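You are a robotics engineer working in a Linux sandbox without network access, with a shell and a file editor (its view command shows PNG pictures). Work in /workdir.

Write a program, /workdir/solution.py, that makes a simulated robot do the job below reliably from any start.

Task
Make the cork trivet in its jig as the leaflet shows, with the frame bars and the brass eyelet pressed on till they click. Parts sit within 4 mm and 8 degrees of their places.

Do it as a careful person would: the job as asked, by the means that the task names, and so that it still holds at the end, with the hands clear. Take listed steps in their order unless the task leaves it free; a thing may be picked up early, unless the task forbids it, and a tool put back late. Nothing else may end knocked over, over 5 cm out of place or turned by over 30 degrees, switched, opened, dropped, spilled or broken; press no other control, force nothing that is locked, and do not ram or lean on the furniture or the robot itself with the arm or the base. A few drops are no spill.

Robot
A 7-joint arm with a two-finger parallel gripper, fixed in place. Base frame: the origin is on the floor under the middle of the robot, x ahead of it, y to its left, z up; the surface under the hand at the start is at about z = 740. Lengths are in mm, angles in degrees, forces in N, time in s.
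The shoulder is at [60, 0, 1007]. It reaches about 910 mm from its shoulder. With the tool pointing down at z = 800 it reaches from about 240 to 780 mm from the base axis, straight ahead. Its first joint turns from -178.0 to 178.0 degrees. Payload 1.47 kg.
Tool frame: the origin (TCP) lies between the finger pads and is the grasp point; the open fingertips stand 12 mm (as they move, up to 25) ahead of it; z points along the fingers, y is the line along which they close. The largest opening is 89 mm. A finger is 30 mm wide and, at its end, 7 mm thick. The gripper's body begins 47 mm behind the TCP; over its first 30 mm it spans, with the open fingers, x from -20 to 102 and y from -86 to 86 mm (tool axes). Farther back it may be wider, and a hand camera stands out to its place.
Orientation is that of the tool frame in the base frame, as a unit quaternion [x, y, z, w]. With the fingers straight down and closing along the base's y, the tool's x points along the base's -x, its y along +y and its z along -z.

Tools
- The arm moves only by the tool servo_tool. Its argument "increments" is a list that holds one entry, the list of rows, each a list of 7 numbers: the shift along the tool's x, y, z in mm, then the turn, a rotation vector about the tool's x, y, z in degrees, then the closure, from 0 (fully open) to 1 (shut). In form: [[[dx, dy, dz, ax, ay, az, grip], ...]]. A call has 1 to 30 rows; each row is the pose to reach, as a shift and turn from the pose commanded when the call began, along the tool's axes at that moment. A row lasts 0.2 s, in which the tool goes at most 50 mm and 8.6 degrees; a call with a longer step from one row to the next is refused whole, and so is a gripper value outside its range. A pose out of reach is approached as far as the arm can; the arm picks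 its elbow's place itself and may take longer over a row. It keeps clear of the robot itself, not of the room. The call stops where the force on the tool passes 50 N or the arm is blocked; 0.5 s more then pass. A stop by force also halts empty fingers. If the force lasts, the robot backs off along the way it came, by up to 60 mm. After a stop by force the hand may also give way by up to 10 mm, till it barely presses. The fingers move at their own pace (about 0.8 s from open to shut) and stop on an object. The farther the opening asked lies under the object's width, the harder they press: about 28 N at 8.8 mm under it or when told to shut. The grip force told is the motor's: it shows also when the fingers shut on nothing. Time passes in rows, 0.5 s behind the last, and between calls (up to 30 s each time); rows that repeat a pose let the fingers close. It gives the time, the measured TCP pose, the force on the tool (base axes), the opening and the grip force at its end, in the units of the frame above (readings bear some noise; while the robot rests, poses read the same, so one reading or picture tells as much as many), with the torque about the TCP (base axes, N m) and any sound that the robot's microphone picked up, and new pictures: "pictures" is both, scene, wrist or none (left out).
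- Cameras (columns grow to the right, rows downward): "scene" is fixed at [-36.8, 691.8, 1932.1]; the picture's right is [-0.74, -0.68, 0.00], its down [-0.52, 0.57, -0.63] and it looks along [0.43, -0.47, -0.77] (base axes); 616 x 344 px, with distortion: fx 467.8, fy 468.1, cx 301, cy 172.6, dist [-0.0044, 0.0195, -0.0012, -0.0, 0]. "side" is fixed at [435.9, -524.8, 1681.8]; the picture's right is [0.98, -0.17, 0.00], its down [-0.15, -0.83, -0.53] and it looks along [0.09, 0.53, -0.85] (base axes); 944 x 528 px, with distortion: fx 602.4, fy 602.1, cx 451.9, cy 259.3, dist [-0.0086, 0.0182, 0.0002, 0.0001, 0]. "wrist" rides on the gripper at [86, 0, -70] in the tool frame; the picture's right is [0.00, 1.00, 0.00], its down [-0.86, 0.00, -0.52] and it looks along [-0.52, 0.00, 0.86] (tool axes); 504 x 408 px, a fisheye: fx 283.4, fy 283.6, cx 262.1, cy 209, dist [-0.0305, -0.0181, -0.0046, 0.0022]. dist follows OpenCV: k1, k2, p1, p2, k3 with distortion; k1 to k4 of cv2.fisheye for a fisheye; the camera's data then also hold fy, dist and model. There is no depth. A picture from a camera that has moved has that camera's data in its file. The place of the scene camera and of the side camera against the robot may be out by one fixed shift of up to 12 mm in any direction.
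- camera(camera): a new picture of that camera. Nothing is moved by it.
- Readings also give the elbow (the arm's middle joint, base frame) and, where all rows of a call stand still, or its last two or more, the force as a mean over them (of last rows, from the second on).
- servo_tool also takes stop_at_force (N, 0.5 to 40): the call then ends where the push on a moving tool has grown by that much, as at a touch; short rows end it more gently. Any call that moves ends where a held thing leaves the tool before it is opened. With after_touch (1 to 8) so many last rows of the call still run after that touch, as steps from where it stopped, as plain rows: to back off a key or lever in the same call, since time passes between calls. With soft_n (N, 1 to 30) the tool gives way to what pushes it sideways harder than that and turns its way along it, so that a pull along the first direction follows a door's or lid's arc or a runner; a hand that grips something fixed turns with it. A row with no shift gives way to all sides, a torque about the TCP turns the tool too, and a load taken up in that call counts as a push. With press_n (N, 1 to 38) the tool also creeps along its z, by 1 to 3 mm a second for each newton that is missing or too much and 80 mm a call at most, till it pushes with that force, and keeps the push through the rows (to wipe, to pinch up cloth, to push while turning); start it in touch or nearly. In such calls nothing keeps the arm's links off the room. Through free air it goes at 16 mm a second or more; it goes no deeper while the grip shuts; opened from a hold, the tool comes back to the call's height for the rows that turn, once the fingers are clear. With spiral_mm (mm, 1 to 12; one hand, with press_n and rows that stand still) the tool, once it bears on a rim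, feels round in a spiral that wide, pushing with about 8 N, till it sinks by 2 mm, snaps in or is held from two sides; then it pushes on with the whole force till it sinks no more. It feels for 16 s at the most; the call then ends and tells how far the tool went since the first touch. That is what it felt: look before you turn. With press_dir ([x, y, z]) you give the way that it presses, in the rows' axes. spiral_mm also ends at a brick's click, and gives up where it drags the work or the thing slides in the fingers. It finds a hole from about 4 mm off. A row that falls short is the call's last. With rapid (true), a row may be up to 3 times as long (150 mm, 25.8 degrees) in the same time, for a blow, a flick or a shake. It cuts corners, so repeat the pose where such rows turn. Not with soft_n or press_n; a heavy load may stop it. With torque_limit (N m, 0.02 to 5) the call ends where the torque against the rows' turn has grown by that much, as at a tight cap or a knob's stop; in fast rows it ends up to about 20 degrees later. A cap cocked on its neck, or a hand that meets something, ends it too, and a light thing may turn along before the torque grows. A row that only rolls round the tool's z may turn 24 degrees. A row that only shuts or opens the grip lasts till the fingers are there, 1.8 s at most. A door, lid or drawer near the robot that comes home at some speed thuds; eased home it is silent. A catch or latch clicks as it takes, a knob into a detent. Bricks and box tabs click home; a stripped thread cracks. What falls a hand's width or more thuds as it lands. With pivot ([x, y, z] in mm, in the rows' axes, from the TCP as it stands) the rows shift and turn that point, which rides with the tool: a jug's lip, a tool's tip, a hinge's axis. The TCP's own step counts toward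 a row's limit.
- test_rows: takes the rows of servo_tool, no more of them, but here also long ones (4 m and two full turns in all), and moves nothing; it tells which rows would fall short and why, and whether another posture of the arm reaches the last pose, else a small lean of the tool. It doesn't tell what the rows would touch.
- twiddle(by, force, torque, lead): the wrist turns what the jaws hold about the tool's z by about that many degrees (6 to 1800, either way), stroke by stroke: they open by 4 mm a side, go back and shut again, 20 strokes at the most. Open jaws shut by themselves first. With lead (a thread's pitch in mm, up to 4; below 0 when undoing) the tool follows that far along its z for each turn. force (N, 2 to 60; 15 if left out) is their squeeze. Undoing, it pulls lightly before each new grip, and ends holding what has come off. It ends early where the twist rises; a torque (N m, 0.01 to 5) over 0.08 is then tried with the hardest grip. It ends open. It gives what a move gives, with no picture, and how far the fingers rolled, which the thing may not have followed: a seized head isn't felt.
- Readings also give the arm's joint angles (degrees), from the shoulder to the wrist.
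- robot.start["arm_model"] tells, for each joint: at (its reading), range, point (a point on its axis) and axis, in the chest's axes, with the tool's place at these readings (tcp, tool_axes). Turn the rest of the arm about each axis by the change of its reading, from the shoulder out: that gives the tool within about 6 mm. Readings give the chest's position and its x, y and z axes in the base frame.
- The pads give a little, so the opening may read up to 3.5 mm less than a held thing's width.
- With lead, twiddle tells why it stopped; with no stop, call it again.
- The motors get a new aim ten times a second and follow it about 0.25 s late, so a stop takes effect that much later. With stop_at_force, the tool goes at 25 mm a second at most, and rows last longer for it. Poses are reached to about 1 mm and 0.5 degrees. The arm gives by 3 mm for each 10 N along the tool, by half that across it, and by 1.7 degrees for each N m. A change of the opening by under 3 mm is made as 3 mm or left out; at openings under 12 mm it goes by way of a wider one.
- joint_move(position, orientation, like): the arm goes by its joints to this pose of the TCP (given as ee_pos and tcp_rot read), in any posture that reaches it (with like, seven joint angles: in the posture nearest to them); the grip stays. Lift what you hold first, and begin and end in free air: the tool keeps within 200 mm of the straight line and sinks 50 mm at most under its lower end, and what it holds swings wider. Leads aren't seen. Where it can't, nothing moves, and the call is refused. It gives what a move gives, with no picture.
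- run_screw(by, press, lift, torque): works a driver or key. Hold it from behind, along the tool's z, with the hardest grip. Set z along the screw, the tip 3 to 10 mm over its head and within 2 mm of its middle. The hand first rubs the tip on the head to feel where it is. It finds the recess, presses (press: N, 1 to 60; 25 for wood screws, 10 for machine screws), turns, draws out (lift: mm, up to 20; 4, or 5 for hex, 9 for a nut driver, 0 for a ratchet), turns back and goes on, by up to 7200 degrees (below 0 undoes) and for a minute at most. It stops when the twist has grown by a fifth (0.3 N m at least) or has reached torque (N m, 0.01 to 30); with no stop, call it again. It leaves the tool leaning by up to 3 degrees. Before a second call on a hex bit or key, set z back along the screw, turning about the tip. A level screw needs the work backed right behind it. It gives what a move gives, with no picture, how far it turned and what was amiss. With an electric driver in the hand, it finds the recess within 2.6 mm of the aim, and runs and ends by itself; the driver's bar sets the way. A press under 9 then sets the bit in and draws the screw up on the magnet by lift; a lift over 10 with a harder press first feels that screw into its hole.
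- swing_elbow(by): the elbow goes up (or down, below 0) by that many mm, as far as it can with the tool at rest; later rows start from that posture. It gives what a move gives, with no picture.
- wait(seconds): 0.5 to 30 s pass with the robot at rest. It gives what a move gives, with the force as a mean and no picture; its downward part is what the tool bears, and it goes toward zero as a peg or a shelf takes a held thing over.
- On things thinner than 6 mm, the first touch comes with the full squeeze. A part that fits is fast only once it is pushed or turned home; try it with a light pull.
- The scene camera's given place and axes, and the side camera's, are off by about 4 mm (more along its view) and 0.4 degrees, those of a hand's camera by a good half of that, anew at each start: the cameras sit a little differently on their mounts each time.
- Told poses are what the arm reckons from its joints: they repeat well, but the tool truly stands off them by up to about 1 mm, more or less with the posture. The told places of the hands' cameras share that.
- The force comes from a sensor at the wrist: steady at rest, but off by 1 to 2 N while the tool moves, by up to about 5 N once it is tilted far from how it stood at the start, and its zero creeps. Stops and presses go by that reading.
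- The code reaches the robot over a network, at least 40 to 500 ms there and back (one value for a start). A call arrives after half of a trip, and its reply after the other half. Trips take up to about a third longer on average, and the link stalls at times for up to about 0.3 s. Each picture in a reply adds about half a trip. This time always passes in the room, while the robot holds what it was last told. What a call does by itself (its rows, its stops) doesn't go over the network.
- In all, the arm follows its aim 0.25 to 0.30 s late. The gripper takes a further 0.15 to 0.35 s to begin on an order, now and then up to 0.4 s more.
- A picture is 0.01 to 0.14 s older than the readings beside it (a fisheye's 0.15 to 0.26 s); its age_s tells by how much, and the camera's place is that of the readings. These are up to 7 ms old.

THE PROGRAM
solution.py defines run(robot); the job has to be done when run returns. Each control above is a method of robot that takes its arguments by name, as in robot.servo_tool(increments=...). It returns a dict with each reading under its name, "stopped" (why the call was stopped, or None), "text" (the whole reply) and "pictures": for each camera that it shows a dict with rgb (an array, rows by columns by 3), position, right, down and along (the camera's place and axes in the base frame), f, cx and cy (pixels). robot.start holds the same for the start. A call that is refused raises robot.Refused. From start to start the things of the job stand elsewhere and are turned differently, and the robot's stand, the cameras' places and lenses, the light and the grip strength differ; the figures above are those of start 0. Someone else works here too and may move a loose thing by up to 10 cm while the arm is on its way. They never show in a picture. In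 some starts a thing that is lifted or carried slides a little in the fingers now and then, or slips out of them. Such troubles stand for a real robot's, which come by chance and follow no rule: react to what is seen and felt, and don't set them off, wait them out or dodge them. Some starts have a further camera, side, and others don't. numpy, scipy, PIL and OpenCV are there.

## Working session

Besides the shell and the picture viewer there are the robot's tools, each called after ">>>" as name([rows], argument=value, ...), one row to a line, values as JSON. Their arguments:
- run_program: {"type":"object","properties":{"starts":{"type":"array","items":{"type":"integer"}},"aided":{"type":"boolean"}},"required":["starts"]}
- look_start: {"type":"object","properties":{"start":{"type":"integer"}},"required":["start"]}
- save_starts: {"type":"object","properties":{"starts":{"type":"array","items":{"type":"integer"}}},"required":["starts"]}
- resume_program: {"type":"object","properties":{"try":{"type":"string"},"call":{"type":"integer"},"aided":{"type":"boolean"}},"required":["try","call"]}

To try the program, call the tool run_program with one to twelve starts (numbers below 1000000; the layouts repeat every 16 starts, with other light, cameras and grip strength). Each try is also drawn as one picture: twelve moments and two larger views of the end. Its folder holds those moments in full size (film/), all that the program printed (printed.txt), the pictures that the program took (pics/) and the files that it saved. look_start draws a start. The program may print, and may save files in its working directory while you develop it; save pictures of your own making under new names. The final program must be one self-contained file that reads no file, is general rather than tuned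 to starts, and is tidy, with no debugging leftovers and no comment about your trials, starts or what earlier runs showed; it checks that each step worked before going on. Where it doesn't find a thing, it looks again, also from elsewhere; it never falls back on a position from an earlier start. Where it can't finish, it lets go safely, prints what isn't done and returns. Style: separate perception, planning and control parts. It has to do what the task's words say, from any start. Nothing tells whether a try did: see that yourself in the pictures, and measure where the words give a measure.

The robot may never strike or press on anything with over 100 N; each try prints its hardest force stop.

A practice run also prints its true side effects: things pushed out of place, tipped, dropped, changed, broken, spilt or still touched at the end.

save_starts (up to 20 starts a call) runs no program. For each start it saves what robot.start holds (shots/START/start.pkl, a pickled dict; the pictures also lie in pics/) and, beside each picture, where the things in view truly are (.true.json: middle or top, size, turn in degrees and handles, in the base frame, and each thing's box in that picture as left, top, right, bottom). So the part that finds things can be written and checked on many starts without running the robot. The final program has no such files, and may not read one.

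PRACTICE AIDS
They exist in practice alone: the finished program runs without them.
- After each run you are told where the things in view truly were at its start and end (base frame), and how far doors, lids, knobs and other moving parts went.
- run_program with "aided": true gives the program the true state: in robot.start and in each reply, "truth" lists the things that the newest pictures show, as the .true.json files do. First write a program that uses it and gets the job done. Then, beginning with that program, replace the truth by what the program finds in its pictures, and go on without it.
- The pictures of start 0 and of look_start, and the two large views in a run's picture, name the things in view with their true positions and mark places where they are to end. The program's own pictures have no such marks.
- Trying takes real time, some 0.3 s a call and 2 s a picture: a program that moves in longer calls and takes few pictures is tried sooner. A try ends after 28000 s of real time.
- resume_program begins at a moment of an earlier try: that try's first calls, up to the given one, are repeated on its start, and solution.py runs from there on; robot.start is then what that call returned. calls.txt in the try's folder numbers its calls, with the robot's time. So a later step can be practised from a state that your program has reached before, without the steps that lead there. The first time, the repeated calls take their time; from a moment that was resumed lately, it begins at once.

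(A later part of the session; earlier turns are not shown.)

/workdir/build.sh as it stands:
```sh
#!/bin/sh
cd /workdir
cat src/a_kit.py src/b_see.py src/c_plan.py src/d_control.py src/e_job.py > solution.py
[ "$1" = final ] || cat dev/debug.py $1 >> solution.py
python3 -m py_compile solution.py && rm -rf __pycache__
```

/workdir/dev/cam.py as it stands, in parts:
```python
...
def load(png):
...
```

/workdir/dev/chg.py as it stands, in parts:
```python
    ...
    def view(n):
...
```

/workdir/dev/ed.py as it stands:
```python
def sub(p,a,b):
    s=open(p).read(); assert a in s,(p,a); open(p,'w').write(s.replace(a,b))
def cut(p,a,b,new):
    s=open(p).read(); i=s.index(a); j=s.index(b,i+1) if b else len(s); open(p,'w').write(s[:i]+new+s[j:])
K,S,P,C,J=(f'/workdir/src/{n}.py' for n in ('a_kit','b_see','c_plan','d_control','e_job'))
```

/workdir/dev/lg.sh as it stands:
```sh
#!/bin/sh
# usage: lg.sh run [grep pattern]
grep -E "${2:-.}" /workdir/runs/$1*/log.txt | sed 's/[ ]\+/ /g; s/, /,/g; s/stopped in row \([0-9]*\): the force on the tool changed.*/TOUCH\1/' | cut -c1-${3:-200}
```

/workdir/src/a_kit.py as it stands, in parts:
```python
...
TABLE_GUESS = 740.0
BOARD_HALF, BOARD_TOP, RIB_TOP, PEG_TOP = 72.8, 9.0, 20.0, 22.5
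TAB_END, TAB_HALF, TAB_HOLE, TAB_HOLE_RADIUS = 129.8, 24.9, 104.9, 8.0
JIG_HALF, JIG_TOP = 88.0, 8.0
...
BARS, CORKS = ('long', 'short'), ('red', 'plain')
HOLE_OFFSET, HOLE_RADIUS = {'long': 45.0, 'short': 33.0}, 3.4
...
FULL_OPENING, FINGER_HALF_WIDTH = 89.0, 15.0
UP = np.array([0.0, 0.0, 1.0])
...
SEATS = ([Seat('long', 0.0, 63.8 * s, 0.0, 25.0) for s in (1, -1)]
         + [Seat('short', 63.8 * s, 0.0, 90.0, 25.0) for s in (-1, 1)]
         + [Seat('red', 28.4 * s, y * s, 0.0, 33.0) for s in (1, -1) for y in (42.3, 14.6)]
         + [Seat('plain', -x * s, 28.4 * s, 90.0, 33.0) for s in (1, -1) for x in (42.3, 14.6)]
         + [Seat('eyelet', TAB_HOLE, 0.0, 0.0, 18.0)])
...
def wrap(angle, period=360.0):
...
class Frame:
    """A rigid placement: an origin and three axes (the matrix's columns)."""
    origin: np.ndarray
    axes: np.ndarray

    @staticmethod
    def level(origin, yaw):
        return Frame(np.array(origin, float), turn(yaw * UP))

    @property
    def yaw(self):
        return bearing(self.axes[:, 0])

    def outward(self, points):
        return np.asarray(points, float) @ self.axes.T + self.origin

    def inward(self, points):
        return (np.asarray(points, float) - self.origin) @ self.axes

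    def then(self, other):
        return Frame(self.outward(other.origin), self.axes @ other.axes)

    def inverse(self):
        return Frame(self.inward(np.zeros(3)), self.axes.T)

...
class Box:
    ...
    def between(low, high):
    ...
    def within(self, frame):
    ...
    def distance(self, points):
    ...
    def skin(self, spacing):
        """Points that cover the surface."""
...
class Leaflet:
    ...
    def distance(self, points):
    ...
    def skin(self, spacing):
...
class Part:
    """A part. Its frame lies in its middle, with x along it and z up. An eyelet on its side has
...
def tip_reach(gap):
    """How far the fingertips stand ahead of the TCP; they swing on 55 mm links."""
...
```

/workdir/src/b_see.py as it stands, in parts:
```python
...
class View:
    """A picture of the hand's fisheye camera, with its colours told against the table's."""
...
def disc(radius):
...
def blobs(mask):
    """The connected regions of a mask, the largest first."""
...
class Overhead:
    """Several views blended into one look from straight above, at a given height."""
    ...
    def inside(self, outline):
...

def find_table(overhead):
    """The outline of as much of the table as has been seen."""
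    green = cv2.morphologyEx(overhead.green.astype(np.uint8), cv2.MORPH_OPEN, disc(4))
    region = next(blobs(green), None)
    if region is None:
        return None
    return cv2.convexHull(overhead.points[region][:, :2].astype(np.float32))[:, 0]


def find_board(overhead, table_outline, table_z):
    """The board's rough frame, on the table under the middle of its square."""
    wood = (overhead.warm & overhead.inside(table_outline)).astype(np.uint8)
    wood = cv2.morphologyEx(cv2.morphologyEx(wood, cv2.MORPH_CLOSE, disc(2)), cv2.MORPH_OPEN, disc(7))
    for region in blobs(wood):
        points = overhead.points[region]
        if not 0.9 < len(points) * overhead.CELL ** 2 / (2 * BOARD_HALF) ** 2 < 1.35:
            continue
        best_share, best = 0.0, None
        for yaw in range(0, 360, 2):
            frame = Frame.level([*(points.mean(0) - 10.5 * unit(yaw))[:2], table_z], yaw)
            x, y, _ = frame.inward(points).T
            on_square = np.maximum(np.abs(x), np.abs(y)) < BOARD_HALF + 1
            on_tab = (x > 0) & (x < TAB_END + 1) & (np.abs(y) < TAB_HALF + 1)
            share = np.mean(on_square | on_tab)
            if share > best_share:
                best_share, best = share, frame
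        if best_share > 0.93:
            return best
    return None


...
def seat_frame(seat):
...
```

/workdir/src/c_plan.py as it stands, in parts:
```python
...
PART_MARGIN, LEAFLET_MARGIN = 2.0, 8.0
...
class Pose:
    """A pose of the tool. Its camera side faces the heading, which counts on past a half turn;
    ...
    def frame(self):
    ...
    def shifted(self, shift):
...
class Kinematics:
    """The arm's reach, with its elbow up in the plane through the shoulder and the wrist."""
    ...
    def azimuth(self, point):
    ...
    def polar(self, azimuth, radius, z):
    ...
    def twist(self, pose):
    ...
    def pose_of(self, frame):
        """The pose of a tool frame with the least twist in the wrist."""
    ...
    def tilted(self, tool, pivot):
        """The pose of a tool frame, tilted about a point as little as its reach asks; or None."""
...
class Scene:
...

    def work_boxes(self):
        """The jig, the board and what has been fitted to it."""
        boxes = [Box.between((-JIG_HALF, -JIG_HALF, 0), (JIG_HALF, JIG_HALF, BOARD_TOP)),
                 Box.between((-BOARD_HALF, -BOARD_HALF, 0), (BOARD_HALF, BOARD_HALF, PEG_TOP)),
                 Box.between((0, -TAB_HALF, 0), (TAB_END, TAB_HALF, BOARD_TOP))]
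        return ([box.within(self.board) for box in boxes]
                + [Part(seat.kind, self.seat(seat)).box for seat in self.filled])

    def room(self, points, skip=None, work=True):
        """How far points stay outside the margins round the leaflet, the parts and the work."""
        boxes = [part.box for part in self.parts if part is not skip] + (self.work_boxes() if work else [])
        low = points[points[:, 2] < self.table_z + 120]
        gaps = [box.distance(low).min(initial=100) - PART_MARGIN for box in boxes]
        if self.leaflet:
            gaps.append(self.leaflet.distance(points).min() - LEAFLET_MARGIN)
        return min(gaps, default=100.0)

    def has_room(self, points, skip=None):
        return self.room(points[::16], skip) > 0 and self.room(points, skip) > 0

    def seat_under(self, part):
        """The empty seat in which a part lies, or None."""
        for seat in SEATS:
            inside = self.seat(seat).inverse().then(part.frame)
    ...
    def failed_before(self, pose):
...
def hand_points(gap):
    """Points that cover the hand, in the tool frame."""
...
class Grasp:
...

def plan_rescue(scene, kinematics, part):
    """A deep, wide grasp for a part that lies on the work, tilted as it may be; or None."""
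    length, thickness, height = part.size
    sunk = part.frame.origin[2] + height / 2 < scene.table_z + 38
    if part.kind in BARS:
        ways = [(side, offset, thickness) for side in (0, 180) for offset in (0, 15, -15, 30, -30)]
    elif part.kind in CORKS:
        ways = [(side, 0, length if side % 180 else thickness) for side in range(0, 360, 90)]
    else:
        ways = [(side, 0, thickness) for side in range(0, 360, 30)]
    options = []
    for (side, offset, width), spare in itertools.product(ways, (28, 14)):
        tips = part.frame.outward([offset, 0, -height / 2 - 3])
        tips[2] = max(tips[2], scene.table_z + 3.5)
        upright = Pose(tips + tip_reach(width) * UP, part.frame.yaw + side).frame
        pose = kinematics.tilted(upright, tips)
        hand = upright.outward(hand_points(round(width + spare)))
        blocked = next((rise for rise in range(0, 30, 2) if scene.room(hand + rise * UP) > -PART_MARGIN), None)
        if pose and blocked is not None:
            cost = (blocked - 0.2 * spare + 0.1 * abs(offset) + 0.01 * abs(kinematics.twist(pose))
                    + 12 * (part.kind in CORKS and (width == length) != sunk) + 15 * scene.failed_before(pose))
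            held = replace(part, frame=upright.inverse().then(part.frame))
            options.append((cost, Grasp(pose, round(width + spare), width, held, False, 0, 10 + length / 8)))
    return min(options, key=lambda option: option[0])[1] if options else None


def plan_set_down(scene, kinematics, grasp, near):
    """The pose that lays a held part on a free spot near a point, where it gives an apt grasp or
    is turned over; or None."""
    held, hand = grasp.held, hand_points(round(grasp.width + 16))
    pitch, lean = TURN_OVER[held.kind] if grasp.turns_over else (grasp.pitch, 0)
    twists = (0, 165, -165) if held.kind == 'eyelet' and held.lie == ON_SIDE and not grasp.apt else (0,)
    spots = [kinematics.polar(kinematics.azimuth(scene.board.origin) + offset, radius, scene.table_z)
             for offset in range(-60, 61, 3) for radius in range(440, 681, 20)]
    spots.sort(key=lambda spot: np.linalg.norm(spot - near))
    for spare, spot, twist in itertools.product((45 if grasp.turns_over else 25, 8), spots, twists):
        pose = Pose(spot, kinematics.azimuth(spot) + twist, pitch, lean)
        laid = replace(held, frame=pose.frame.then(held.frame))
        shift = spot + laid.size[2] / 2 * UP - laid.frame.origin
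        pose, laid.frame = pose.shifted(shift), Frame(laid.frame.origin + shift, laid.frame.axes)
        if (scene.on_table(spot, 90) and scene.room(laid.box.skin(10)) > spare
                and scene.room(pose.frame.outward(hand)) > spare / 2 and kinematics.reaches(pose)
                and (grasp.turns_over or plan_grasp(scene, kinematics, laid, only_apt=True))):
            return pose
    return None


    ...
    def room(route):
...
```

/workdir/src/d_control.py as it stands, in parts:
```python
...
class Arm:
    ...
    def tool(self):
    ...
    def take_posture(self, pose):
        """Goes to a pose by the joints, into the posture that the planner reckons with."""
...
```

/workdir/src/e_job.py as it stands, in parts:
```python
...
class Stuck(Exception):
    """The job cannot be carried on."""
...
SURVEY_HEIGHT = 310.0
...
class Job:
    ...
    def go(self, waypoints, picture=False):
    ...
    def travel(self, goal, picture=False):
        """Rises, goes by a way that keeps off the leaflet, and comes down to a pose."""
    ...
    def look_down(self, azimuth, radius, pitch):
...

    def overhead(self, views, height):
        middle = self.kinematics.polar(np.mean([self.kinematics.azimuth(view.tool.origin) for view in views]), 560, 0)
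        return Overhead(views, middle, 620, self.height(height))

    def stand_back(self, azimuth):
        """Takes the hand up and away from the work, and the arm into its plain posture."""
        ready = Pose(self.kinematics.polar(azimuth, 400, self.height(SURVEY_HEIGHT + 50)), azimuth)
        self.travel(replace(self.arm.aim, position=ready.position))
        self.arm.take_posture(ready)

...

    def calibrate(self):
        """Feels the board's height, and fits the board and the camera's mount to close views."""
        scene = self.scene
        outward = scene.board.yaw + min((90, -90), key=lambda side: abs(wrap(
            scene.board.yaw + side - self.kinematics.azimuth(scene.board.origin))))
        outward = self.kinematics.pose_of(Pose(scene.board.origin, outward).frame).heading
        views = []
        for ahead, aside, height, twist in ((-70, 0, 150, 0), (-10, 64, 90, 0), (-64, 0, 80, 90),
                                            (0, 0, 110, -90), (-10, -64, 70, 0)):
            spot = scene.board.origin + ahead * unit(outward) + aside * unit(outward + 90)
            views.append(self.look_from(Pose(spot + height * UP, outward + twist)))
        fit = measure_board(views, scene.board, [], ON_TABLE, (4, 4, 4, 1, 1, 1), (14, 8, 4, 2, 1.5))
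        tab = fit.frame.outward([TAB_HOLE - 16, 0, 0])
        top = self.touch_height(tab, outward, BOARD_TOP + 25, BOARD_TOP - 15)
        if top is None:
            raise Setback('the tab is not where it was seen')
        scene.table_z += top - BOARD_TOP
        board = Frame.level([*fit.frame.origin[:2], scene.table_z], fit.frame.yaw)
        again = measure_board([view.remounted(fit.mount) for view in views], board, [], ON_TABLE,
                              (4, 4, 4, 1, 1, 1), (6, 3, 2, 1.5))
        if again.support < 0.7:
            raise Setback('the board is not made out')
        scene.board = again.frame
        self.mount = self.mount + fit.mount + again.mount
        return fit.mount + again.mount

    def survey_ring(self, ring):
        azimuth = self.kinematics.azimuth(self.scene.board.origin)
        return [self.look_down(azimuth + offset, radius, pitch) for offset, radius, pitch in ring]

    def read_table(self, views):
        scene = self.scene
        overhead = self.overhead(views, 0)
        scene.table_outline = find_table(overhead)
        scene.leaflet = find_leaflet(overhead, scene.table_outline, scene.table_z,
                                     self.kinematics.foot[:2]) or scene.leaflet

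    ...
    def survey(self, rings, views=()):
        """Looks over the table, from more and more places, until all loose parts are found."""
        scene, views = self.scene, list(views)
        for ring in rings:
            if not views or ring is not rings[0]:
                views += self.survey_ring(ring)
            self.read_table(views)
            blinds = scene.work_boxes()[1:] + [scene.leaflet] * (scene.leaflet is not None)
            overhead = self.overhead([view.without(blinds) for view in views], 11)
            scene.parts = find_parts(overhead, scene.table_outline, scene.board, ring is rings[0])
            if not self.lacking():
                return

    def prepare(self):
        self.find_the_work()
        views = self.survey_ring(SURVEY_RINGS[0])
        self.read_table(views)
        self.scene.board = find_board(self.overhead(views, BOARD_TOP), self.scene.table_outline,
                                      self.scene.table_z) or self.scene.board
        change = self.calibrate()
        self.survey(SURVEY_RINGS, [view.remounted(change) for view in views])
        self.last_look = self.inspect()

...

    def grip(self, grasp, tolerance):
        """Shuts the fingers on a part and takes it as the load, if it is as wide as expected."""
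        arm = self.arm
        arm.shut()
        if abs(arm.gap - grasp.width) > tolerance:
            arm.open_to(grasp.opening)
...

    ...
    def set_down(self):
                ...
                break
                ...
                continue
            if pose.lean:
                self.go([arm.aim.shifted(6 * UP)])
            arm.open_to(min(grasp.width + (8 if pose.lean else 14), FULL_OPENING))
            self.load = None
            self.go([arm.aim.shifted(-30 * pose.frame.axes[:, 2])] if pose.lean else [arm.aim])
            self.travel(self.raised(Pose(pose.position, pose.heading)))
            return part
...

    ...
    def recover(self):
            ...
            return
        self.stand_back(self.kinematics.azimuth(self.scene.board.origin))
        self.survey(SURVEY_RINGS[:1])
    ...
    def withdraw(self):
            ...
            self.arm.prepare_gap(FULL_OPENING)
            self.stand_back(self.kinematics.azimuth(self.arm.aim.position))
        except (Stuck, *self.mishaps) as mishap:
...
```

```bash
cd /workdir && mkdir -p /tmp/bak && cp -r src /tmp/bak/src3 && mkdir -p bak && cp -r src bak/src3 && ls -la runs/013_start45 runs/013_start44 runs/012_start43; sh dev/lg.sh 013_start45 . 200 | head -40; cat dev/chg.py | head -40; du -sh runs; df -h /workdir
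```

```text
runs/012_start43:
total 1404
drwxr-xr-x  2 agent agent    4096 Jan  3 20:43 .
drwxr-xr-x 35 agent agent    4096 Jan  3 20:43 ..
-rw-r--r--  1 agent agent    8854 Jan  1  1970 calls.txt
-rw-r--r--  1 agent agent 1267781 Jan  1  1970 film.png
-rw-r--r--  1 agent agent   64994 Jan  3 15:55 log.txt
-rw-r--r--  1 agent agent     497 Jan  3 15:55 printed.txt
-rw-r--r--  1 agent agent   76247 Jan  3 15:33 solution.py

runs/013_start44:
total 1500
drwxr-xr-x  2 agent agent    4096 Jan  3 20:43 .
drwxr-xr-x 35 agent agent    4096 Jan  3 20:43 ..
-rw-r--r--  1 agent agent    9861 Jan  1  1970 calls.txt
-rw-r--r--  1 agent agent 1347414 Jan  1  1970 film.png
-rw-r--r--  1 agent agent   74707 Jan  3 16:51 log.txt
-rw-r--r--  1 agent agent     904 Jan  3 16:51 printed.txt
-rw-r--r--  1 agent agent   84275 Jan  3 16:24 solution.py

runs/013_start45:
total 16364
drwxr-xr-x  2 agent agent     4096 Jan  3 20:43 .
drwxr-xr-x 35 agent agent     4096 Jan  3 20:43 ..
-rw-r--r--  1 agent agent     1387 Jan  1  1970 calls.txt
-rw-r--r--  1 agent agent  1333071 Jan  1  1970 film.png
-rw-r--r--  1 agent agent 15304586 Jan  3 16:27 log.pkl
-rw-r--r--  1 agent agent     9541 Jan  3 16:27 log.txt
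-rw-r--r--  1 agent agent      796 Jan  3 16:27 printed.txt
-rw-r--r--  1 agent agent    84275 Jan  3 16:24 solution.py
 1 t 1.4 travel<stand_back<find_the_work [443.0,115.2,1100.4] [-180.0,-0.0,0.0] F [-0.3,0.3,-0.4] g 88.9 J [-45,-16,87,-148] 
 2 t 5.1 take_posture<stand_back<find_the_work [442.9,115.4,1100.2] [16.8,-0.2,-0.3] F [-0.3,0.1,0.0] g 88.9 J [-1,-1,84,0] 
 3 t 7.7 travel<look_from<look_down [613.2,81.5,1049.8] [8.3,30.8,0.1] F [0.6,-0.1,0.0] g 88.9 J [-5,-1,33,1] PIC 
 4 t 11.6 travel<look_from<look_down [560.4,-250.6,1050.2] [-26.5,31.0,0.0] F [0.7,0.3,-0.4] g 88.9 J [-22,-4,33,2] PIC 
 5 t 14.8 travel<look_from<look_down [509.3,96.3,1049.4] [11.7,31.1,-0.4] F [0.2,0.2,-0.1] g 88.9 J [-1,-2,34,2] 
 6 t 18.1 travel<look_from<look_down [467.2,385.0,1050.1] [43.5,31.2,-0.3] F [-0.1,-0.1,0.2] g 88.9 J [13,2,33,-1] PIC 
 7 t 22.2 travel<look_from<look_down [392.0,-83.0,1049.8] [-12.9,30.9,0.2] F [0.0,0.1,-0.4] g 88.9 J [-9,-11,46,7] 
 8 t 26.2 travel<look_from<look_down [326.4,-492.6,1049.9] [-61.6,31.1,0.0] F [-0.5,0.2,-0.8] g 88.9 J [-40,-8,33,6] PIC 
 9 t 31.0 travel<look_from<look_down [244.8,57.1,1049.5] [12.4,31.0,0.0] F [0.7,-0.4,-0.2] g 88.9 J [6,10,80,-6] 
 10 t 35.6 travel<look_from<look_down [173.1,549.0,1050.1] [78.1,31.0,0.3] F [0.0,-0.1,-0.2] g 88.9 J [68,24,36,-17] PIC 
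 11 t 39.6 travel<look_from<look_down [99.9,96.7,1050.2] [6.9,31.2,0.3] F [0.5,0.0,-0.4] g 88.9 J [25,8,105,36] 
 !!! SETBACK a move was cut short (None)
 12 t 40.4 free_the_hand<recover<assemble [100.0,96.9,1050.6] [7.0,31.3,0.1] F [0.3,0.2,-0.5] g 88.9 J [25,8,105,36] 
 13 t 42.6 travel<stand_back<find_the_work [181.6,289.8,1084.3] [6.9,31.0,-0.1] F [0.3,-0.3,-0.2] g 88.9 J [41,14,72,44] 
 !!! SETBACK a move was cut short (None)
 14 t 43.5 free_the_hand<recover<assemble [181.6,289.8,1084.2] [6.9,31.0,-0.1] F [0.4,-0.2,-0.2] g 88.9 J [41,14,72,44] 
 15 t 45.4 travel<stand_back<find_the_work [215.0,369.0,1100.1] [6.9,31.0,-0.1] F [0.6,-0.2,-0.4] g 88.9 J [44,0,65,58] 
 16 t 47.3 take_posture<stand_back<find_the_work [214.8,368.9,1099.4] [67.6,-0.1,-0.1] F [-0.3,0.3,0.0] g 88.9 J [-1,0,84,0] 
 17 t 50.7 travel<look_from<look_down [526.8,309.8,1050.0] [33.8,31.0,0.0] F [0.1,0.0,-0.5] g 88.9 J [-16,-2,33,2] PIC 
 18 t 54.6 travel<look_from<look_down [619.4,-13.5,1049.9] [-1.6,30.8,0.2] F [0.3,0.1,-0.2] g 88.9 J [-34,-6,33,5] PIC 
 19 t 57.8 travel<look_from<look_down [425.1,278.3,1049.5] [36.8,30.9,-0.3] F [0.5,-0.1,-0.1] g 88.9 J [-12,-11,35,9] 
 20 t 61.0 travel<look_from<look_down [263.8,521.7,1048.9] [68.3,30.8,0.1] F [-0.1,0.2,-0.4] g 88.9 J [-1,0,33,0] PIC 
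 21 t 65.0 travel<look_from<look_down [395.5,65.6,1049.9] [12.8,31.2,0.0] F [0.2,0.3,0.3] g 88.9 J [-18,-23,49,16] 
 22 t 69.0 travel<look_from<look_down [510.7,-332.1,1049.5] [-36.4,31.2,0.2] F [0.2,-0.1,-0.7] g 88.9 J [-58,-15,34,10] PIC 
 23 t 73.6 travel<look_from<look_down [202.8,130.2,1049.7] [37.3,30.9,-0.2] F [0.2,-0.1,-0.2] g 88.9 J [4,3,78,2] 
 24 t 78.2 travel<look_from<look_down [-71.4,544.8,1050.5] [103.4,30.7,0.2] F [-0.4,0.0,0.1] g 88.9 J [45,10,34,-7] PIC 
 25 t 82.2 travel<look_from<look_down [-14.3,346.6,1049.3] [71.3,31.1,0.1] F [-0.1,-0.2,-0.1] g 88.9 J [-16,-41,61,65] 
 !!! SETBACK a move was cut short (None)
 26 t 83.1 free_the_hand<recover<assemble [-14.0,346.4,1049.4] [71.4,31.0,0.0] F [-0.1,-0.2,0.2] g 88.9 J [-16,-40,61,65] 
 27 t 84.7 travel<stand_back<find_the_work [-24.1,391.6,1100.5] [71.4,31.0,0.0] F [0.2,-0.1,0.1] g 88.9 J [-18,-38,63,61] 
 28 t 86.7 take_posture<stand_back<find_the_work [-23.8,391.6,1100.4] [102.0,-0.2,-0.1] F [-0.3,0.5,-0.3] g 88.9 J [2,0,85,0] 
 29 t 90.9 travel<look_from<look_down [412.0,435.3,1049.7] [51.2,31.0,-0.0] F [-0.1,0.1,-0.3] g 88.9 J [-20,-4,33,2] PIC 
 30 t 94.7 travel<look_from<look_down [598.2,154.8,1049.5] [16.1,31.0,0.3] F [0.3,0.2,-0.1] g 88.9 J [-38,-7,33,5] PIC 
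 31 t 98.1 travel<look_from<look_down [325.5,375.6,1049.7] [53.9,31.0,-0.0] F [0.1,0.1,-0.1] g 88.9 J [-16,-14,35,11] 
 32 t 101.3 travel<look_from<look_down [99.2,559.3,1049.7] [85.9,31.1,-0.1] F [-0.2,-0.3,0.3] g 88.9 J [-5,-1,33,1] PIC 
 33 t 105.3 travel<look_from<look_down [361.1,164.0,1050.5] [29.9,31.0,0.1] F [0.2,0.1,0.1] g 88.9 J [-20,-26,50,19] 
 34 t 109.3 travel<look_from<look_down [589.5,-181.8,1050.8] [-19.0,30.9,-0.0] F [0.4,0.2,-0.4] g 88.9 J [-64,-20,35,14] PIC 
 35 t 114.1 travel<look_from<look_down [157.6,167.4,1049.7] [55.0,31.1,0.0] F [0.1,0.0,0.2] g 88.9 J [3,1,78,4] 
 36 t 117.1 travel<look_from<look_down [-32.2,321.1,1049.8] [87.3,30.9,0.2] F [-0.4,0.1,-0.3] g 88.9 J [8,-6,49,25] PIC 
 !!! SETBACK a move was cut short (None)
import pickle,sys
exec(''.join(open(f'/workdir/src/{n}.py').read() for n in ('a_kit','b_see','c_plan')))
def loadrun(run):
    import glob,re
    d=glob.glob(f'/workdir/runs/{run}*')[0]
    L,F,st=pickle.load(open(d+'/log.pkl','rb'))
    cal=[f for f in F if f['who']=='measure_board<calibrate'][-1]
    board=Frame(*cal['end'])
    ms=[eval(re.search(r'(\[[^\[]*\])\s*$',l).group(1)) for l in open(d+'/log.txt') if 'measure_board<calibrate' in l]
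    mount=np.sum(ms,0); tint=[None]
    def view(n):
        r=L[n-1][2]; v=View(r['pictures']['wrist'],Frame(np.array(r['ee_pos']),Rotation.from_quat(r['tcp_rot']).as_matrix()),r['finger_gap'],mount,tint[0]); return v
    first=[x[0] for x in L if x[2].get('pictures')][0]; tint[0]=view(first).table_tint
    return L,F,board,view
438M	runs
Filesystem      Size  Used Avail Use% Mounted on
/dev/vda        252G  1.9G   80G   3% /
```

```bash
cd /workdir && cat > dev/fb.py <<'EOF'
import pickle,sys
exec(''.join(open(f'/workdir/src/{n}.py').read() for n in ('a_kit','b_see','c_plan')))
L,F,st=pickle.load(open('/workdir/runs/013_start45/log.pkl','rb'))
K=Kinematics(st)
out=[]
for n in (3,4,18):
    r=L[n-1][2]
    v=View(r['pictures']['wrist'],Frame(np.array(r['ee_pos']),Rotation.from_quat(r['tcp_rot']).as_matrix()),r['finger_gap'],np.zeros(6))
    mid=K.polar(K.azimuth(v.tool.origin),560,0)
    o=Overhead([v],mid,620,749)
    T=find_table(o); b=find_board(o,T,740)
    wood = (o.warm & o.inside(T)).astype(np.uint8)
    wood = cv2.morphologyEx(cv2.morphologyEx(wood, cv2.MORPH_CLOSE, disc(2)), cv2.MORPH_OPEN, disc(7))
    print(n,b and (b.origin,b.yaw),[round(g.sum()*4/(2*BOARD_HALF)**2,2) for g in blobs(wood)])
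    im=np.dstack([o.warm*255,o.green*120,wood*255]).astype(np.uint8)
    out.append(np.vstack([cv2.resize(np.asarray(r['pictures']['wrist']['rgb'],np.uint8),(620,502)),im]))
cv2.imwrite('/workdir/v.png',np.hstack(out)[...,::-1])
EOF
python3 dev/fb.py
```

```text
3 None [np.float64(0.18), np.float64(0.14), np.float64(0.12)]
4 None [np.float64(0.59), np.float64(0.23), np.float64(0.07)]
18 None [np.float64(0.51), np.float64(0.16), np.float64(0.12)]
```

View /workdir/v.png

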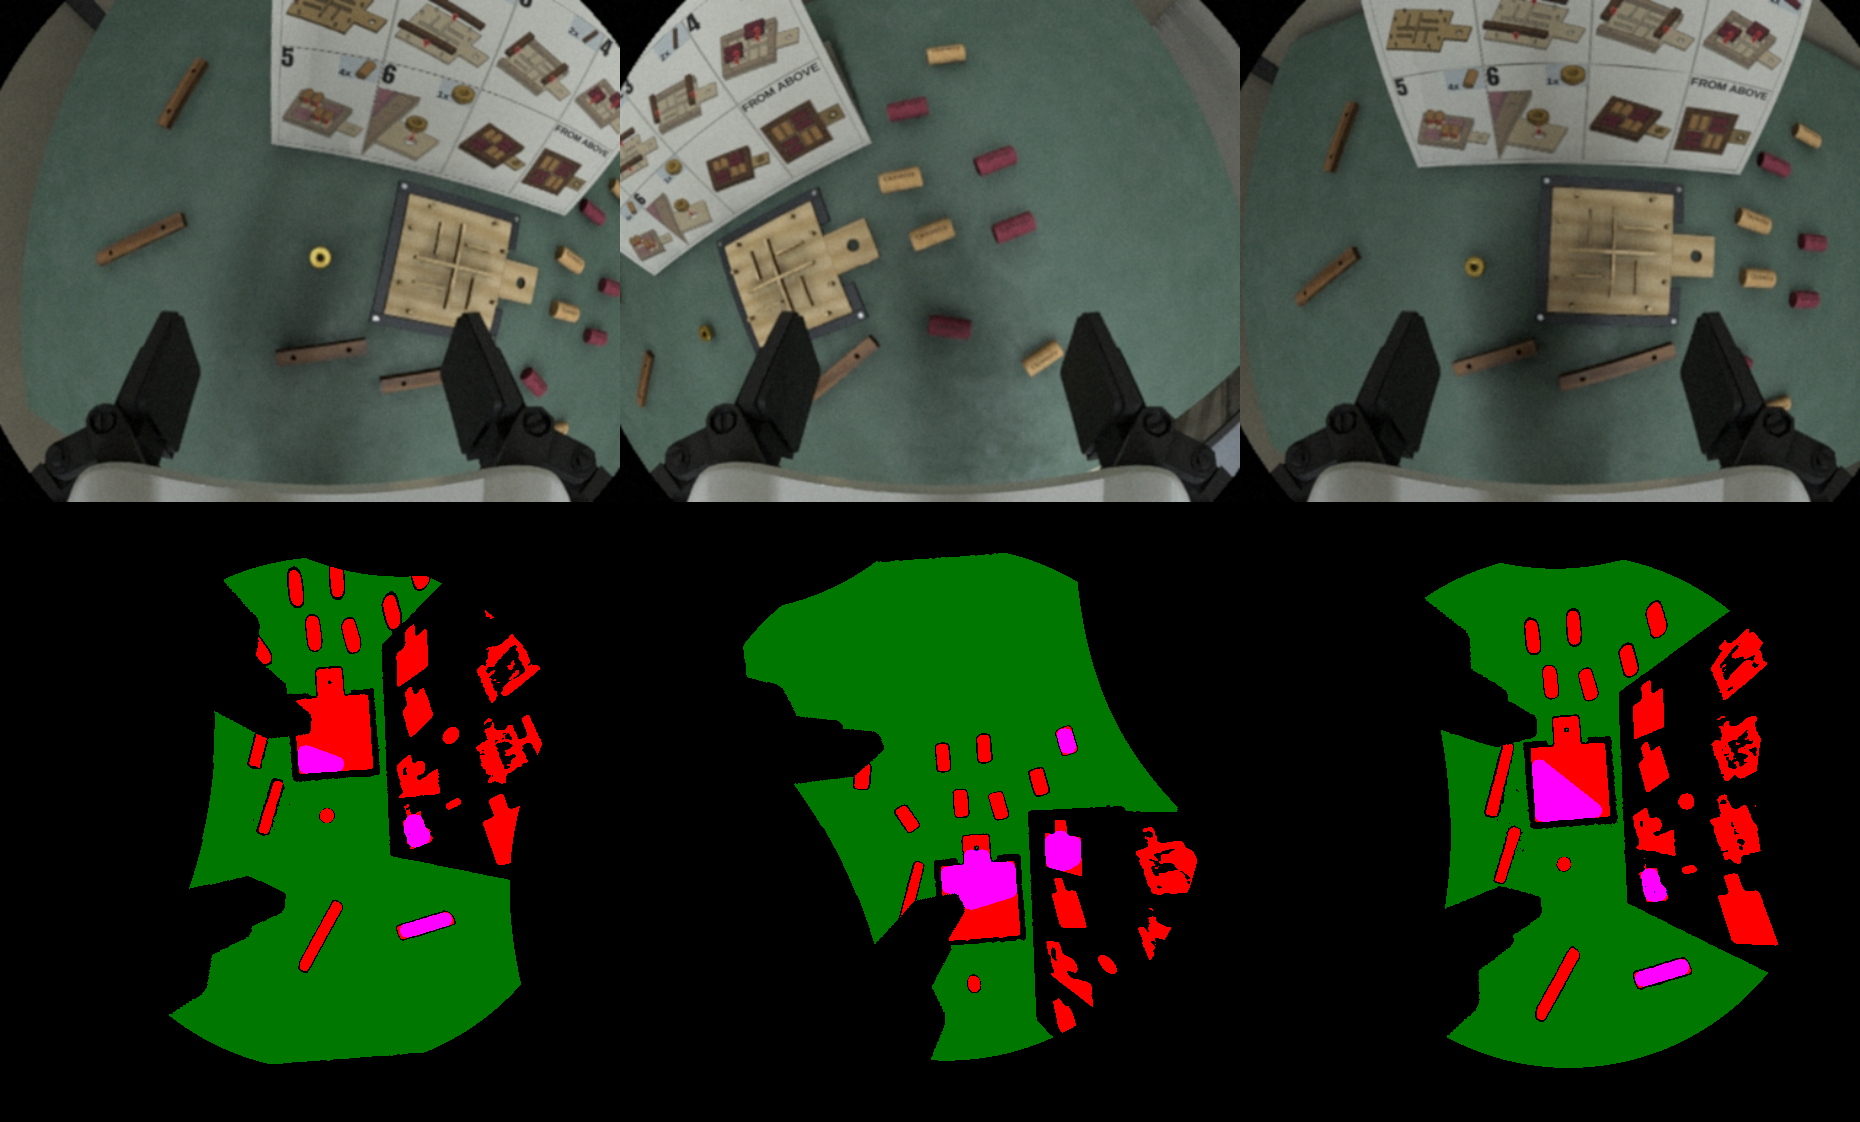

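```bash
cd /workdir && cat > /tmp/e.py <<'EOF'
exec(open('/workdir/dev/ed.py').read())
cut(S,'def find_table','def find_board','''def find_table(overhead):
    """The outline of as much of the table as has been seen; things on it may cut it into patches."""
    green = cv2.morphologyEx(overhead.green.astype(np.uint8), cv2.MORPH_OPEN, disc(4))
    patches = [overhead.points[region][:, :2] for region in itertools.islice(blobs(green), 4)]
    if not patches:
        return None
    large = [patch for patch in patches if len(patch) > 0.15 * len(patches[0])]
    return cv2.convexHull(np.vstack(large).astype(np.float32))[:, 0]


''')
sub(K,"BOARD_HALF, BOARD_TOP, RIB_TOP, PEG_TOP = 72.8, 9.0, 20.0, 22.5","BOARD_HALF, BOARD_TOP, RIBS_HALF, RIB_TOP, PEG_TOP = 72.8, 9.0, 54.0, 20.0, 22.5")
cut(P,'    def work_boxes','    def room(','''    def work_boxes(self):
        """The jig, the board with its ribs and bare pegs, and what has been fitted to it."""
        boxes = [Box.between((-half, -half, 0), (half, half, top))
                 for half, top in ((JIG_HALF, BOARD_TOP), (BOARD_HALF, BOARD_TOP), (RIBS_HALF, RIB_TOP))]
        boxes.append(Box.between((0, -TAB_HALF, 0), (TAB_END, TAB_HALF, BOARD_TOP)))
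        for seat in SEATS:
            if seat in self.filled:
                boxes.append(Part(seat.kind, seat_frame(seat)).box)
            elif seat.kind in BARS:
                pegs = seat_frame(seat).outward([(side * HOLE_OFFSET[seat.kind], 0, 0) for side in (1, -1)])
                boxes += [Box.between((x - HOLE_RADIUS, y - HOLE_RADIUS, 0), (x + HOLE_RADIUS, y + HOLE_RADIUS, PEG_TOP))
                          for x, y, _ in pegs]
        return [box.within(self.board) for box in boxes]

    def floor_under(self, points):
        """The height of the highest thing that is known to stand under any of the points."""
        tops = [self.table_z]
        for box in self.work_boxes() + [part.box for part in self.parts]:
            if box.distance(points * (1, 1, 0) + box.frame.origin * UP).min() < 1:
                tops.append(box.frame.origin[2] + box.half[2])
        return max(tops)

''')
cut(P,'def plan_rescue','def plan_set_down','''def plan_rescue(scene, kinematics, part):
    """A wide grasp for a part that lies on the work, tilted as it may be; or None. The fingers
    shut above all else, so that they cannot take the board along."""
    length, thickness, height = part.size
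    top = part.frame.origin[2] + height / 2
    if part.kind in BARS:
        ways = [(side, offset, thickness) for side in (0, 180) for offset in range(-40, 41, 8)]
    elif part.kind in CORKS:
        ways = [(side, 0, length) for side in (90, 270)]
        ways += [(side, offset, thickness) for side in (0, 180) for offset in (0, 10, -10)]
    else:
        ways = [(side, 0, thickness) for side in range(0, 360, 30)]
    options = []
    for (side, offset, width), spare in itertools.product(ways, (28, 16, 9)):
        opening, heading = round(width + spare), part.frame.yaw + side
        tips = part.frame.outward([offset, 0, -height / 2 - 3])
        sweep = Box(Frame.level(tips, heading), np.array([FINGER_HALF_WIDTH, opening / 2 + 7, 1]))
        tips[2] = max(tips[2], scene.floor_under(sweep.skin(2)) + 1.5, scene.table_z + 3.5)
        upright = Pose(tips + tip_reach(width) * UP, heading).frame
        pose = kinematics.tilted(upright, tips)
        bite = top - tips[2] - (8 if part.kind in CORKS and width == thickness else 0)
        if pose and bite > 0 and scene.room(pose.frame.outward(hand_points(opening))) > -PART_MARGIN:
            cost = (-1.5 * min(bite, 12) - 0.2 * spare + 0.1 * abs(offset) + 0.01 * abs(kinematics.twist(pose))
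                    + 3 * (part.kind in CORKS and width == length) + 15 * scene.failed_before(pose))
            held = replace(part, frame=upright.inverse().then(part.frame))
            options.append((cost, Grasp(pose, opening, width, held, False, 0, 10 + length / 8)))
    return min(options, key=lambda option: option[0])[1] if options else None


''')
cut(J,'    def stand_back','    def calibrate','''    def stand_back(self, azimuth=None):
        """Takes the hand up and away from the work, and the arm into its plain posture; then
        swings it round to an azimuth."""
        arm, z = self.arm, self.height(SURVEY_HEIGHT + 50)
        now = self.kinematics.azimuth(arm.aim.position)
        swing = 0.0 if azimuth is None else azimuth - now
        self.travel(replace(arm.aim, position=self.kinematics.polar(now, 400, z)))
        for stop in now + np.linspace(0, swing, 1 + int(np.ceil(abs(swing) / 70))):
            arm.take_posture(Pose(self.kinematics.polar(stop, 400, z), stop))

    def find_the_work(self):
        """Looks ahead, and farther and farther to both sides, until the board is in view."""
        scene, views = self.scene, []
        for azimuth in (0, -25, 25, 50, -50, -80, 80):
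            self.stand_back(azimuth)
            views += [self.look_down(azimuth, radius, 31) for radius in (440, 560)]
            overhead = self.overhead(views, BOARD_TOP, azimuth)
            scene.table_outline = find_table(overhead)
            if scene.table_outline is not None:
                scene.board = find_board(overhead, scene.table_outline, scene.table_z)
                if scene.board:
                    return
        raise Stuck('the board is nowhere to be seen')

''')
cut(J,'    def overhead','    def stand_back','''    @property
    def work_azimuth(self):
        return self.kinematics.azimuth(self.scene.board.origin)

    def overhead(self, views, height, azimuth):
        return Overhead(views, self.kinematics.polar(azimuth, 560, 0), 620, self.height(height))

''')
sub(J,"self.overhead(views, 0)","self.overhead(views, 0, self.work_azimuth)")
sub(J,"for view in views], 11)","for view in views], 11, self.work_azimuth)")
sub(J,'''        self.find_the_work()
        views''','''        self.find_the_work()
        self.stand_back(self.work_azimuth)
        views''')
sub(J,'''        self.scene.board = find_board(self.overhead(views, BOARD_TOP), self.scene.table_outline,
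                                      self.scene.table_z) or self.scene.board
''','''        self.scene.board = find_board(self.overhead(views, BOARD_TOP, self.work_azimuth),
                                      self.scene.table_outline, self.scene.table_z) or self.scene.board
''')
sub(J,'''        azimuth = self.kinematics.azimuth(self.scene.board.origin)
        return [self.look_down(azimuth + offset, radius, pitch) for''','''        return [self.look_down(self.work_azimuth + offset, radius, pitch) for''')
sub(J,"self.stand_back(self.kinematics.azimuth(self.scene.board.origin))","self.stand_back(self.work_azimuth)")
sub(J,"self.stand_back(self.kinematics.azimuth(self.arm.aim.position))","self.stand_back()")
sub(J,'''        outward = scene.board.yaw + min((90, -90), key=lambda side: abs(wrap(
            scene.board.yaw + side - self.kinematics.azimuth(scene.board.origin))))
        outward = self.kinematics.pose_of(Pose(scene.board.origin, outward).frame).heading
''','''        outward = self.work_azimuth + wrap(scene.board.yaw + 90 - self.work_azimuth, 180)
''')
sub(J,'''    def grip(self, grasp, tolerance):''','''    def grip(self, grasp, slack):''')
sub(J,"if abs(arm.gap - grasp.width) > tolerance:","if not grasp.width - slack < arm.gap < grasp.width + 3:")
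sub(J,'''            self.go([arm.aim.shifted(-30 * pose.frame.axes[:, 2])] if pose.lean else [arm.aim])
''','''            if pose.lean:
                self.go([arm.aim.shifted(-30 * pose.frame.axes[:, 2])])
''')
EOF
python3 /tmp/e.py && ./build.sh && python3 - <<'EOF'
import json,glob,pickle,numpy as np
for s in range(16):
    st=pickle.load(open(f'/workdir/shots/{s}/start.pkl','rb'))
    T={}
    for f in glob.glob(f'/workdir/shots/{s}/**/*.true.json',recursive=True):
        d=json.load(open(f)); d=d if isinstance(d,list) else d.get('things',d)
        for t in d: T[t['name']]=t
    b=[t for n,t in T.items() if 'board' in n or 'base' in n]
    c=b[0].get('centre') if b else None
    print(s,st['ee_pos'],round(np.degrees(np.arctan2(st['ee_pos'][1],st['ee_pos'][0]-60))),c,c and round(np.degrees(np.arctan2(c[1],c[0]-60))),c and round(np.hypot(c[1],c[0]-60)),len(T))
EOF
```

```text
0 [391.0, -275.6, 1075.1] -40 None None None 5
1 [448.2, 114.7, 1001.7] 16 [655.0, -141.0, 751.0] -13 611 6
2 [455.9, 80.7, 1009.4] 12 [636.0, -46.0, 751.0] -5 578 6
3 [462.7, -16.7, 1006.1] -2 [653.0, 85.0, 751.0] 8 599 6
4 [308.1, -401.0, 978.4] -58 None None None 5
5 [509.3, -160.2, 979.6] -20 [641.0, -11.0, 751.0] -1 581 7
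6 [248.7, 417.7, 988.7] 66 None None None 5
7 [376.1, 120.1, 1085.6] 21 [623.0, -53.0, 751.0] -5 565 6
8 [376.8, 108.2, 1051.2] 19 None None None 5
9 [300.0, -309.6, 1064.6] -52 [551.0, -436.0, 751.0] -42 657 6
10 [452.4, -284.4, 984.5] -36 [641.0, -36.0, 751.0] -4 582 6
11 [453.7, -3.0, 1056.7] 0 [683.0, -48.0, 751.0] -4 625 6
12 [432.4, 214.8, 1019.7] 30 [627.0, 213.0, 751.0] 21 606 6
13 [427.5, -178.0, 1002.3] -26 [658.0, -102.0, 751.0] -10 607 6
14 [482.3, 39.8, 998.5] 5 [620.0, -121.0, 751.0] -12 573 6
15 [436.5, -154.1, 1024.9] -22 [666.0, 86.0, 751.0] 8 612 6
```

>>> run_program(starts=[45,46,47,44])

```text
start 45: the program ran to its end; ended at 556 s after 231 calls; force stops 0; side effects: none; picture: runs/014_start45/film.png
truly, at the start (base frame, mm): red stained cork middle [515.0, -238.0, 752.0], turned -124.0 degrees; red stained cork middle [586.0, -357.0, 752.0], turned -95.0 degrees; red stained cork middle [667.0, -375.0, 752.0], turned -94.0 degrees; red stained cork middle [775.0, -310.0, 752.0], turned -105.0 degrees; plain cork middle [427.0, -322.0, 752.0], turned -84.0 degrees; plain cork middle [621.0, -268.0, 752.0], turned -96.0 degrees; plain cork middle [695.0, -264.0, 752.0], turned -106.0 degrees; plain cork middle [830.0, -390.0, 752.0], turned -107.0 degrees; long frame bar middle [520.0, -78.0, 748.0], turned -76.0 degrees; short frame bar middle [535.0, 71.0, 748.0], turned 17.0 degrees; long frame bar middle [634.0, 327.0, 748.0], turned 119.0 degrees; short frame bar middle [841.0, 307.0, 748.0], turned 73.0 degrees; brass eyelet middle [646.0, 89.0, 748.0], turned 65.0 degrees; trivet board middle [658.0, -102.0, 751.0], turned -94.0 degrees
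truly, at the end (base frame, mm): red stained cork middle [700.0, -106.0, 761.0], turned 86.0 degrees; red stained cork middle [673.0, -101.0, 761.0], turned -95.0 degrees; red stained cork middle [620.0, -41.0, 761.0], turned -94.0 degrees; red stained cork middle [647.0, -43.0, 761.0], turned 86.0 degrees; plain cork middle [627.0, -113.0, 761.0], turned 175.0 degrees; plain cork middle [689.0, -60.0, 761.0], turned 176.0 degrees; plain cork middle [690.0, -33.0, 761.0], turned -4.0 degrees; plain cork middle [630.0, -86.0, 761.0], turned 176.0 degrees; long frame bar middle [724.0, -78.0, 757.0], turned -94.0 degrees; short frame bar middle [665.0, -9.0, 757.0], turned 85.0 degrees; long frame bar middle [596.0, -68.0, 757.0], turned -94.0 degrees; short frame bar middle [655.0, -137.0, 757.0], turned 86.0 degrees; brass eyelet middle [652.0, -178.0, 750.0], turned 46.0 degrees; trivet board middle [658.0, -101.0, 751.0], turned -94.0 degrees
The trivet is made.

start 46: the program ran to its end; ended at 613 s after 249 calls; force stops 0; side effects: none; picture: runs/014_start46/film.png
truly, at the start (base frame, mm): red stained cork middle [418.0, -202.0, 752.0], turned -60.0 degrees; red stained cork middle [426.0, -325.0, 752.0], turned -121.0 degrees; red stained cork middle [747.0, -323.0, 752.0], turned -96.0 degrees; red stained cork middle [680.0, -317.0, 752.0], turned -101.0 degrees; plain cork middle [558.0, -411.0, 752.0], turned -86.0 degrees; plain cork middle [527.0, -290.0, 752.0], turned -95.0 degrees; plain cork middle [592.0, -325.0, 752.0], turned -78.0 degrees; plain cork middle [644.0, -449.0, 752.0], turned -125.0 degrees; long frame bar middle [520.0, 77.0, 748.0], turned -166.0 degrees; short frame bar middle [716.0, 187.0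, 748.0], turned -112.0 degrees; long frame bar middle [683.0, 67.0, 748.0], turned -60.0 degrees; short frame bar middle [800.0, 86.0, 748.0], turned -3.0 degrees; brass eyelet middle [505.0, -107.0, 748.0], turned -17.0 degrees
truly, at the end (base frame, mm): red stained cork middle [634.0, -123.0, 761.0], turned -101.0 degrees; red stained cork middle [588.0, -57.0, 761.0], turned -101.0 degrees; red stained cork middle [615.0, -63.0, 761.0], turned -101.0 degrees; red stained cork middle [661.0, -130.0, 761.0], turned -101.0 degrees; plain cork middle [587.0, -129.0, 761.0], turned 169.0 degrees; plain cork middle [659.0, -57.0, 761.0], turned -11.0 degrees; plain cork middle [655.0, -84.0, 761.0], turned -11.0 degrees; plain cork middle [593.0, -103.0, 761.0], turned 169.0 degrees; long frame bar middle [561.0, -81.0, 757.0], turned -101.0 degrees; short frame bar middle [636.0, -30.0, 757.0], turned -101.0 degrees; long frame bar middle [687.0, -105.0, 757.0], turned 79.0 degrees; short frame bar middle [612.0, -156.0, 757.0], turned -101.0 degrees; brass eyelet middle [604.0, -196.0, 750.0], turned -11.0 degrees; trivet board middle [619.0, -121.0, 751.0], turned -101.0 degrees
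setback 217 a move was cut short (stopped in row 5: the held thing left the tool; the c
The trivet is made.

start 47: the program ran to its end; ended at 623 s after 246 calls; force stops 0; side effects: none; picture: runs/014_start47/film.png
truly, at the start (base frame, mm): red stained cork middle [503.0, -93.0, 752.0], turned -120.0 degrees; red stained cork middle [589.0, -69.0, 752.0], turned -106.0 degrees; red stained cork middle [653.0, -206.0, 752.0], turned -119.0 degrees; red stained cork middle [789.0, -14.0, 752.0], turned -110.0 degrees; plain cork middle [572.0, -246.0, 752.0], turned -117.0 degrees; plain cork middle [662.0, -136.0, 752.0], turned -89.0 degrees; plain cork middle [741.0, -103.0, 752.0], turned -93.0 degrees; plain cork middle [806.0, -118.0, 752.0], turned -93.0 degrees; long frame bar middle [756.0, 275.0, 748.0], turned 44.0 degrees; short frame bar middle [576.0, 229.0, 748.0], turned -69.0 degrees; long frame bar middle [608.0, 458.0, 748.0], turned -30.0 degrees; short frame bar middle [511.0, 403.0, 748.0], turned -174.0 degrees; brass eyelet middle [527.0, 81.0, 748.0], turned -42.0 degrees
truly, at the end (base frame, mm): red stained cork middle [680.0, 89.0, 761.0], turned -86.0 degrees; red stained cork middle [708.0, 90.0, 761.0], turned -86.0 degrees; red stained cork middle [620.0, 139.0, 761.0], turned -86.0 degrees; red stained cork middle [648.0, 142.0, 761.0], turned -86.0 degrees; plain cork middle [639.0, 70.0, 761.0], turned 4.0 degrees; plain cork middle [691.0, 130.0, 761.0], turned 4.0 degrees; plain cork middle [688.0, 158.0, 761.0], turned 4.0 degrees; plain cork middle [637.0, 98.0, 761.0], turned 4.0 degrees; long frame bar middle [600.0, 110.0, 757.0], turned 94.0 degrees; short frame bar middle [659.0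, 178.0, 757.0], turned -86.0 degrees; long frame bar middle [728.0, 119.0, 757.0], turned 94.0 degrees; short frame bar middle [668.0, 50.0, 757.0], turned 94.0 degrees; brass eyelet middle [671.0, 10.0, 750.0], turned -54.0 degrees; trivet board middle [666.0, 86.0, 751.0], turned -86.0 degrees
setback 42 the long bar is not where it was seen
The trivet is made.

start 44: the program ran to its end; ended at 542 s after 232 calls; force stops 0; side effects: none; picture: runs/014_start44/film.png
truly, at the start (base frame, mm): red stained cork middle [408.0, 119.0, 752.0], turned -87.0 degrees; red stained cork middle [603.0, -58.0, 752.0], turned -91.0 degrees; red stained cork middle [796.0, -56.0, 752.0], turned -90.0 degrees; red stained cork middle [731.0, 36.0, 752.0], turned -93.0 degrees; plain cork middle [440.0, -47.0, 752.0], turned -102.0 degrees; plain cork middle [516.0, 107.0, 752.0], turned -88.0 degrees; plain cork middle [593.0, 15.0, 752.0], turned -92.0 degrees; plain cork middle [747.0, -94.0, 752.0], turned -95.0 degrees; long frame bar middle [695.0, 403.0, 748.0], turned -170.0 degrees; short frame bar middle [570.0, 413.0, 748.0], turned -11.0 degrees; long frame bar middle [611.0, 557.0, 748.0], turned 119.0 degrees; short frame bar middle [397.0, 529.0, 748.0], turned -55.0 degrees; brass eyelet middle [516.0, 167.0, 748.0], turned 108.0 degrees
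truly, at the end (base frame, mm): red stained cork middle [641.0, 215.0, 761.0], turned -86.0 degrees; red stained cork middle [581.0, 267.0, 761.0], turned -86.0 degrees; red stained cork middle [609.0, 267.0, 761.0], turned -87.0 degrees; red stained cork middle [669.0, 215.0, 761.0], turned -86.0 degrees; plain cork middle [599.0, 197.0, 761.0], turned 5.0 degrees; plain cork middle [652.0, 286.0, 761.0], turned 4.0 degrees; plain cork middle [652.0, 258.0, 761.0], turned 4.0 degrees; plain cork middle [597.0, 225.0, 761.0], turned 4.0 degrees; long frame bar middle [689.0, 246.0, 757.0], turned -86.0 degrees; short frame bar middle [620.0, 306.0, 757.0], turned -86.0 degrees; long frame bar middle [561.0, 237.0, 757.0], turned 94.0 degrees; short frame bar middle [629.0, 178.0, 757.0], turned -86.0 degrees; brass eyelet middle [632.0, 137.0, 750.0], turned 98.0 degrees; trivet board middle [627.0, 213.0, 751.0], turned -86.0 degrees
The trivet is made.
```

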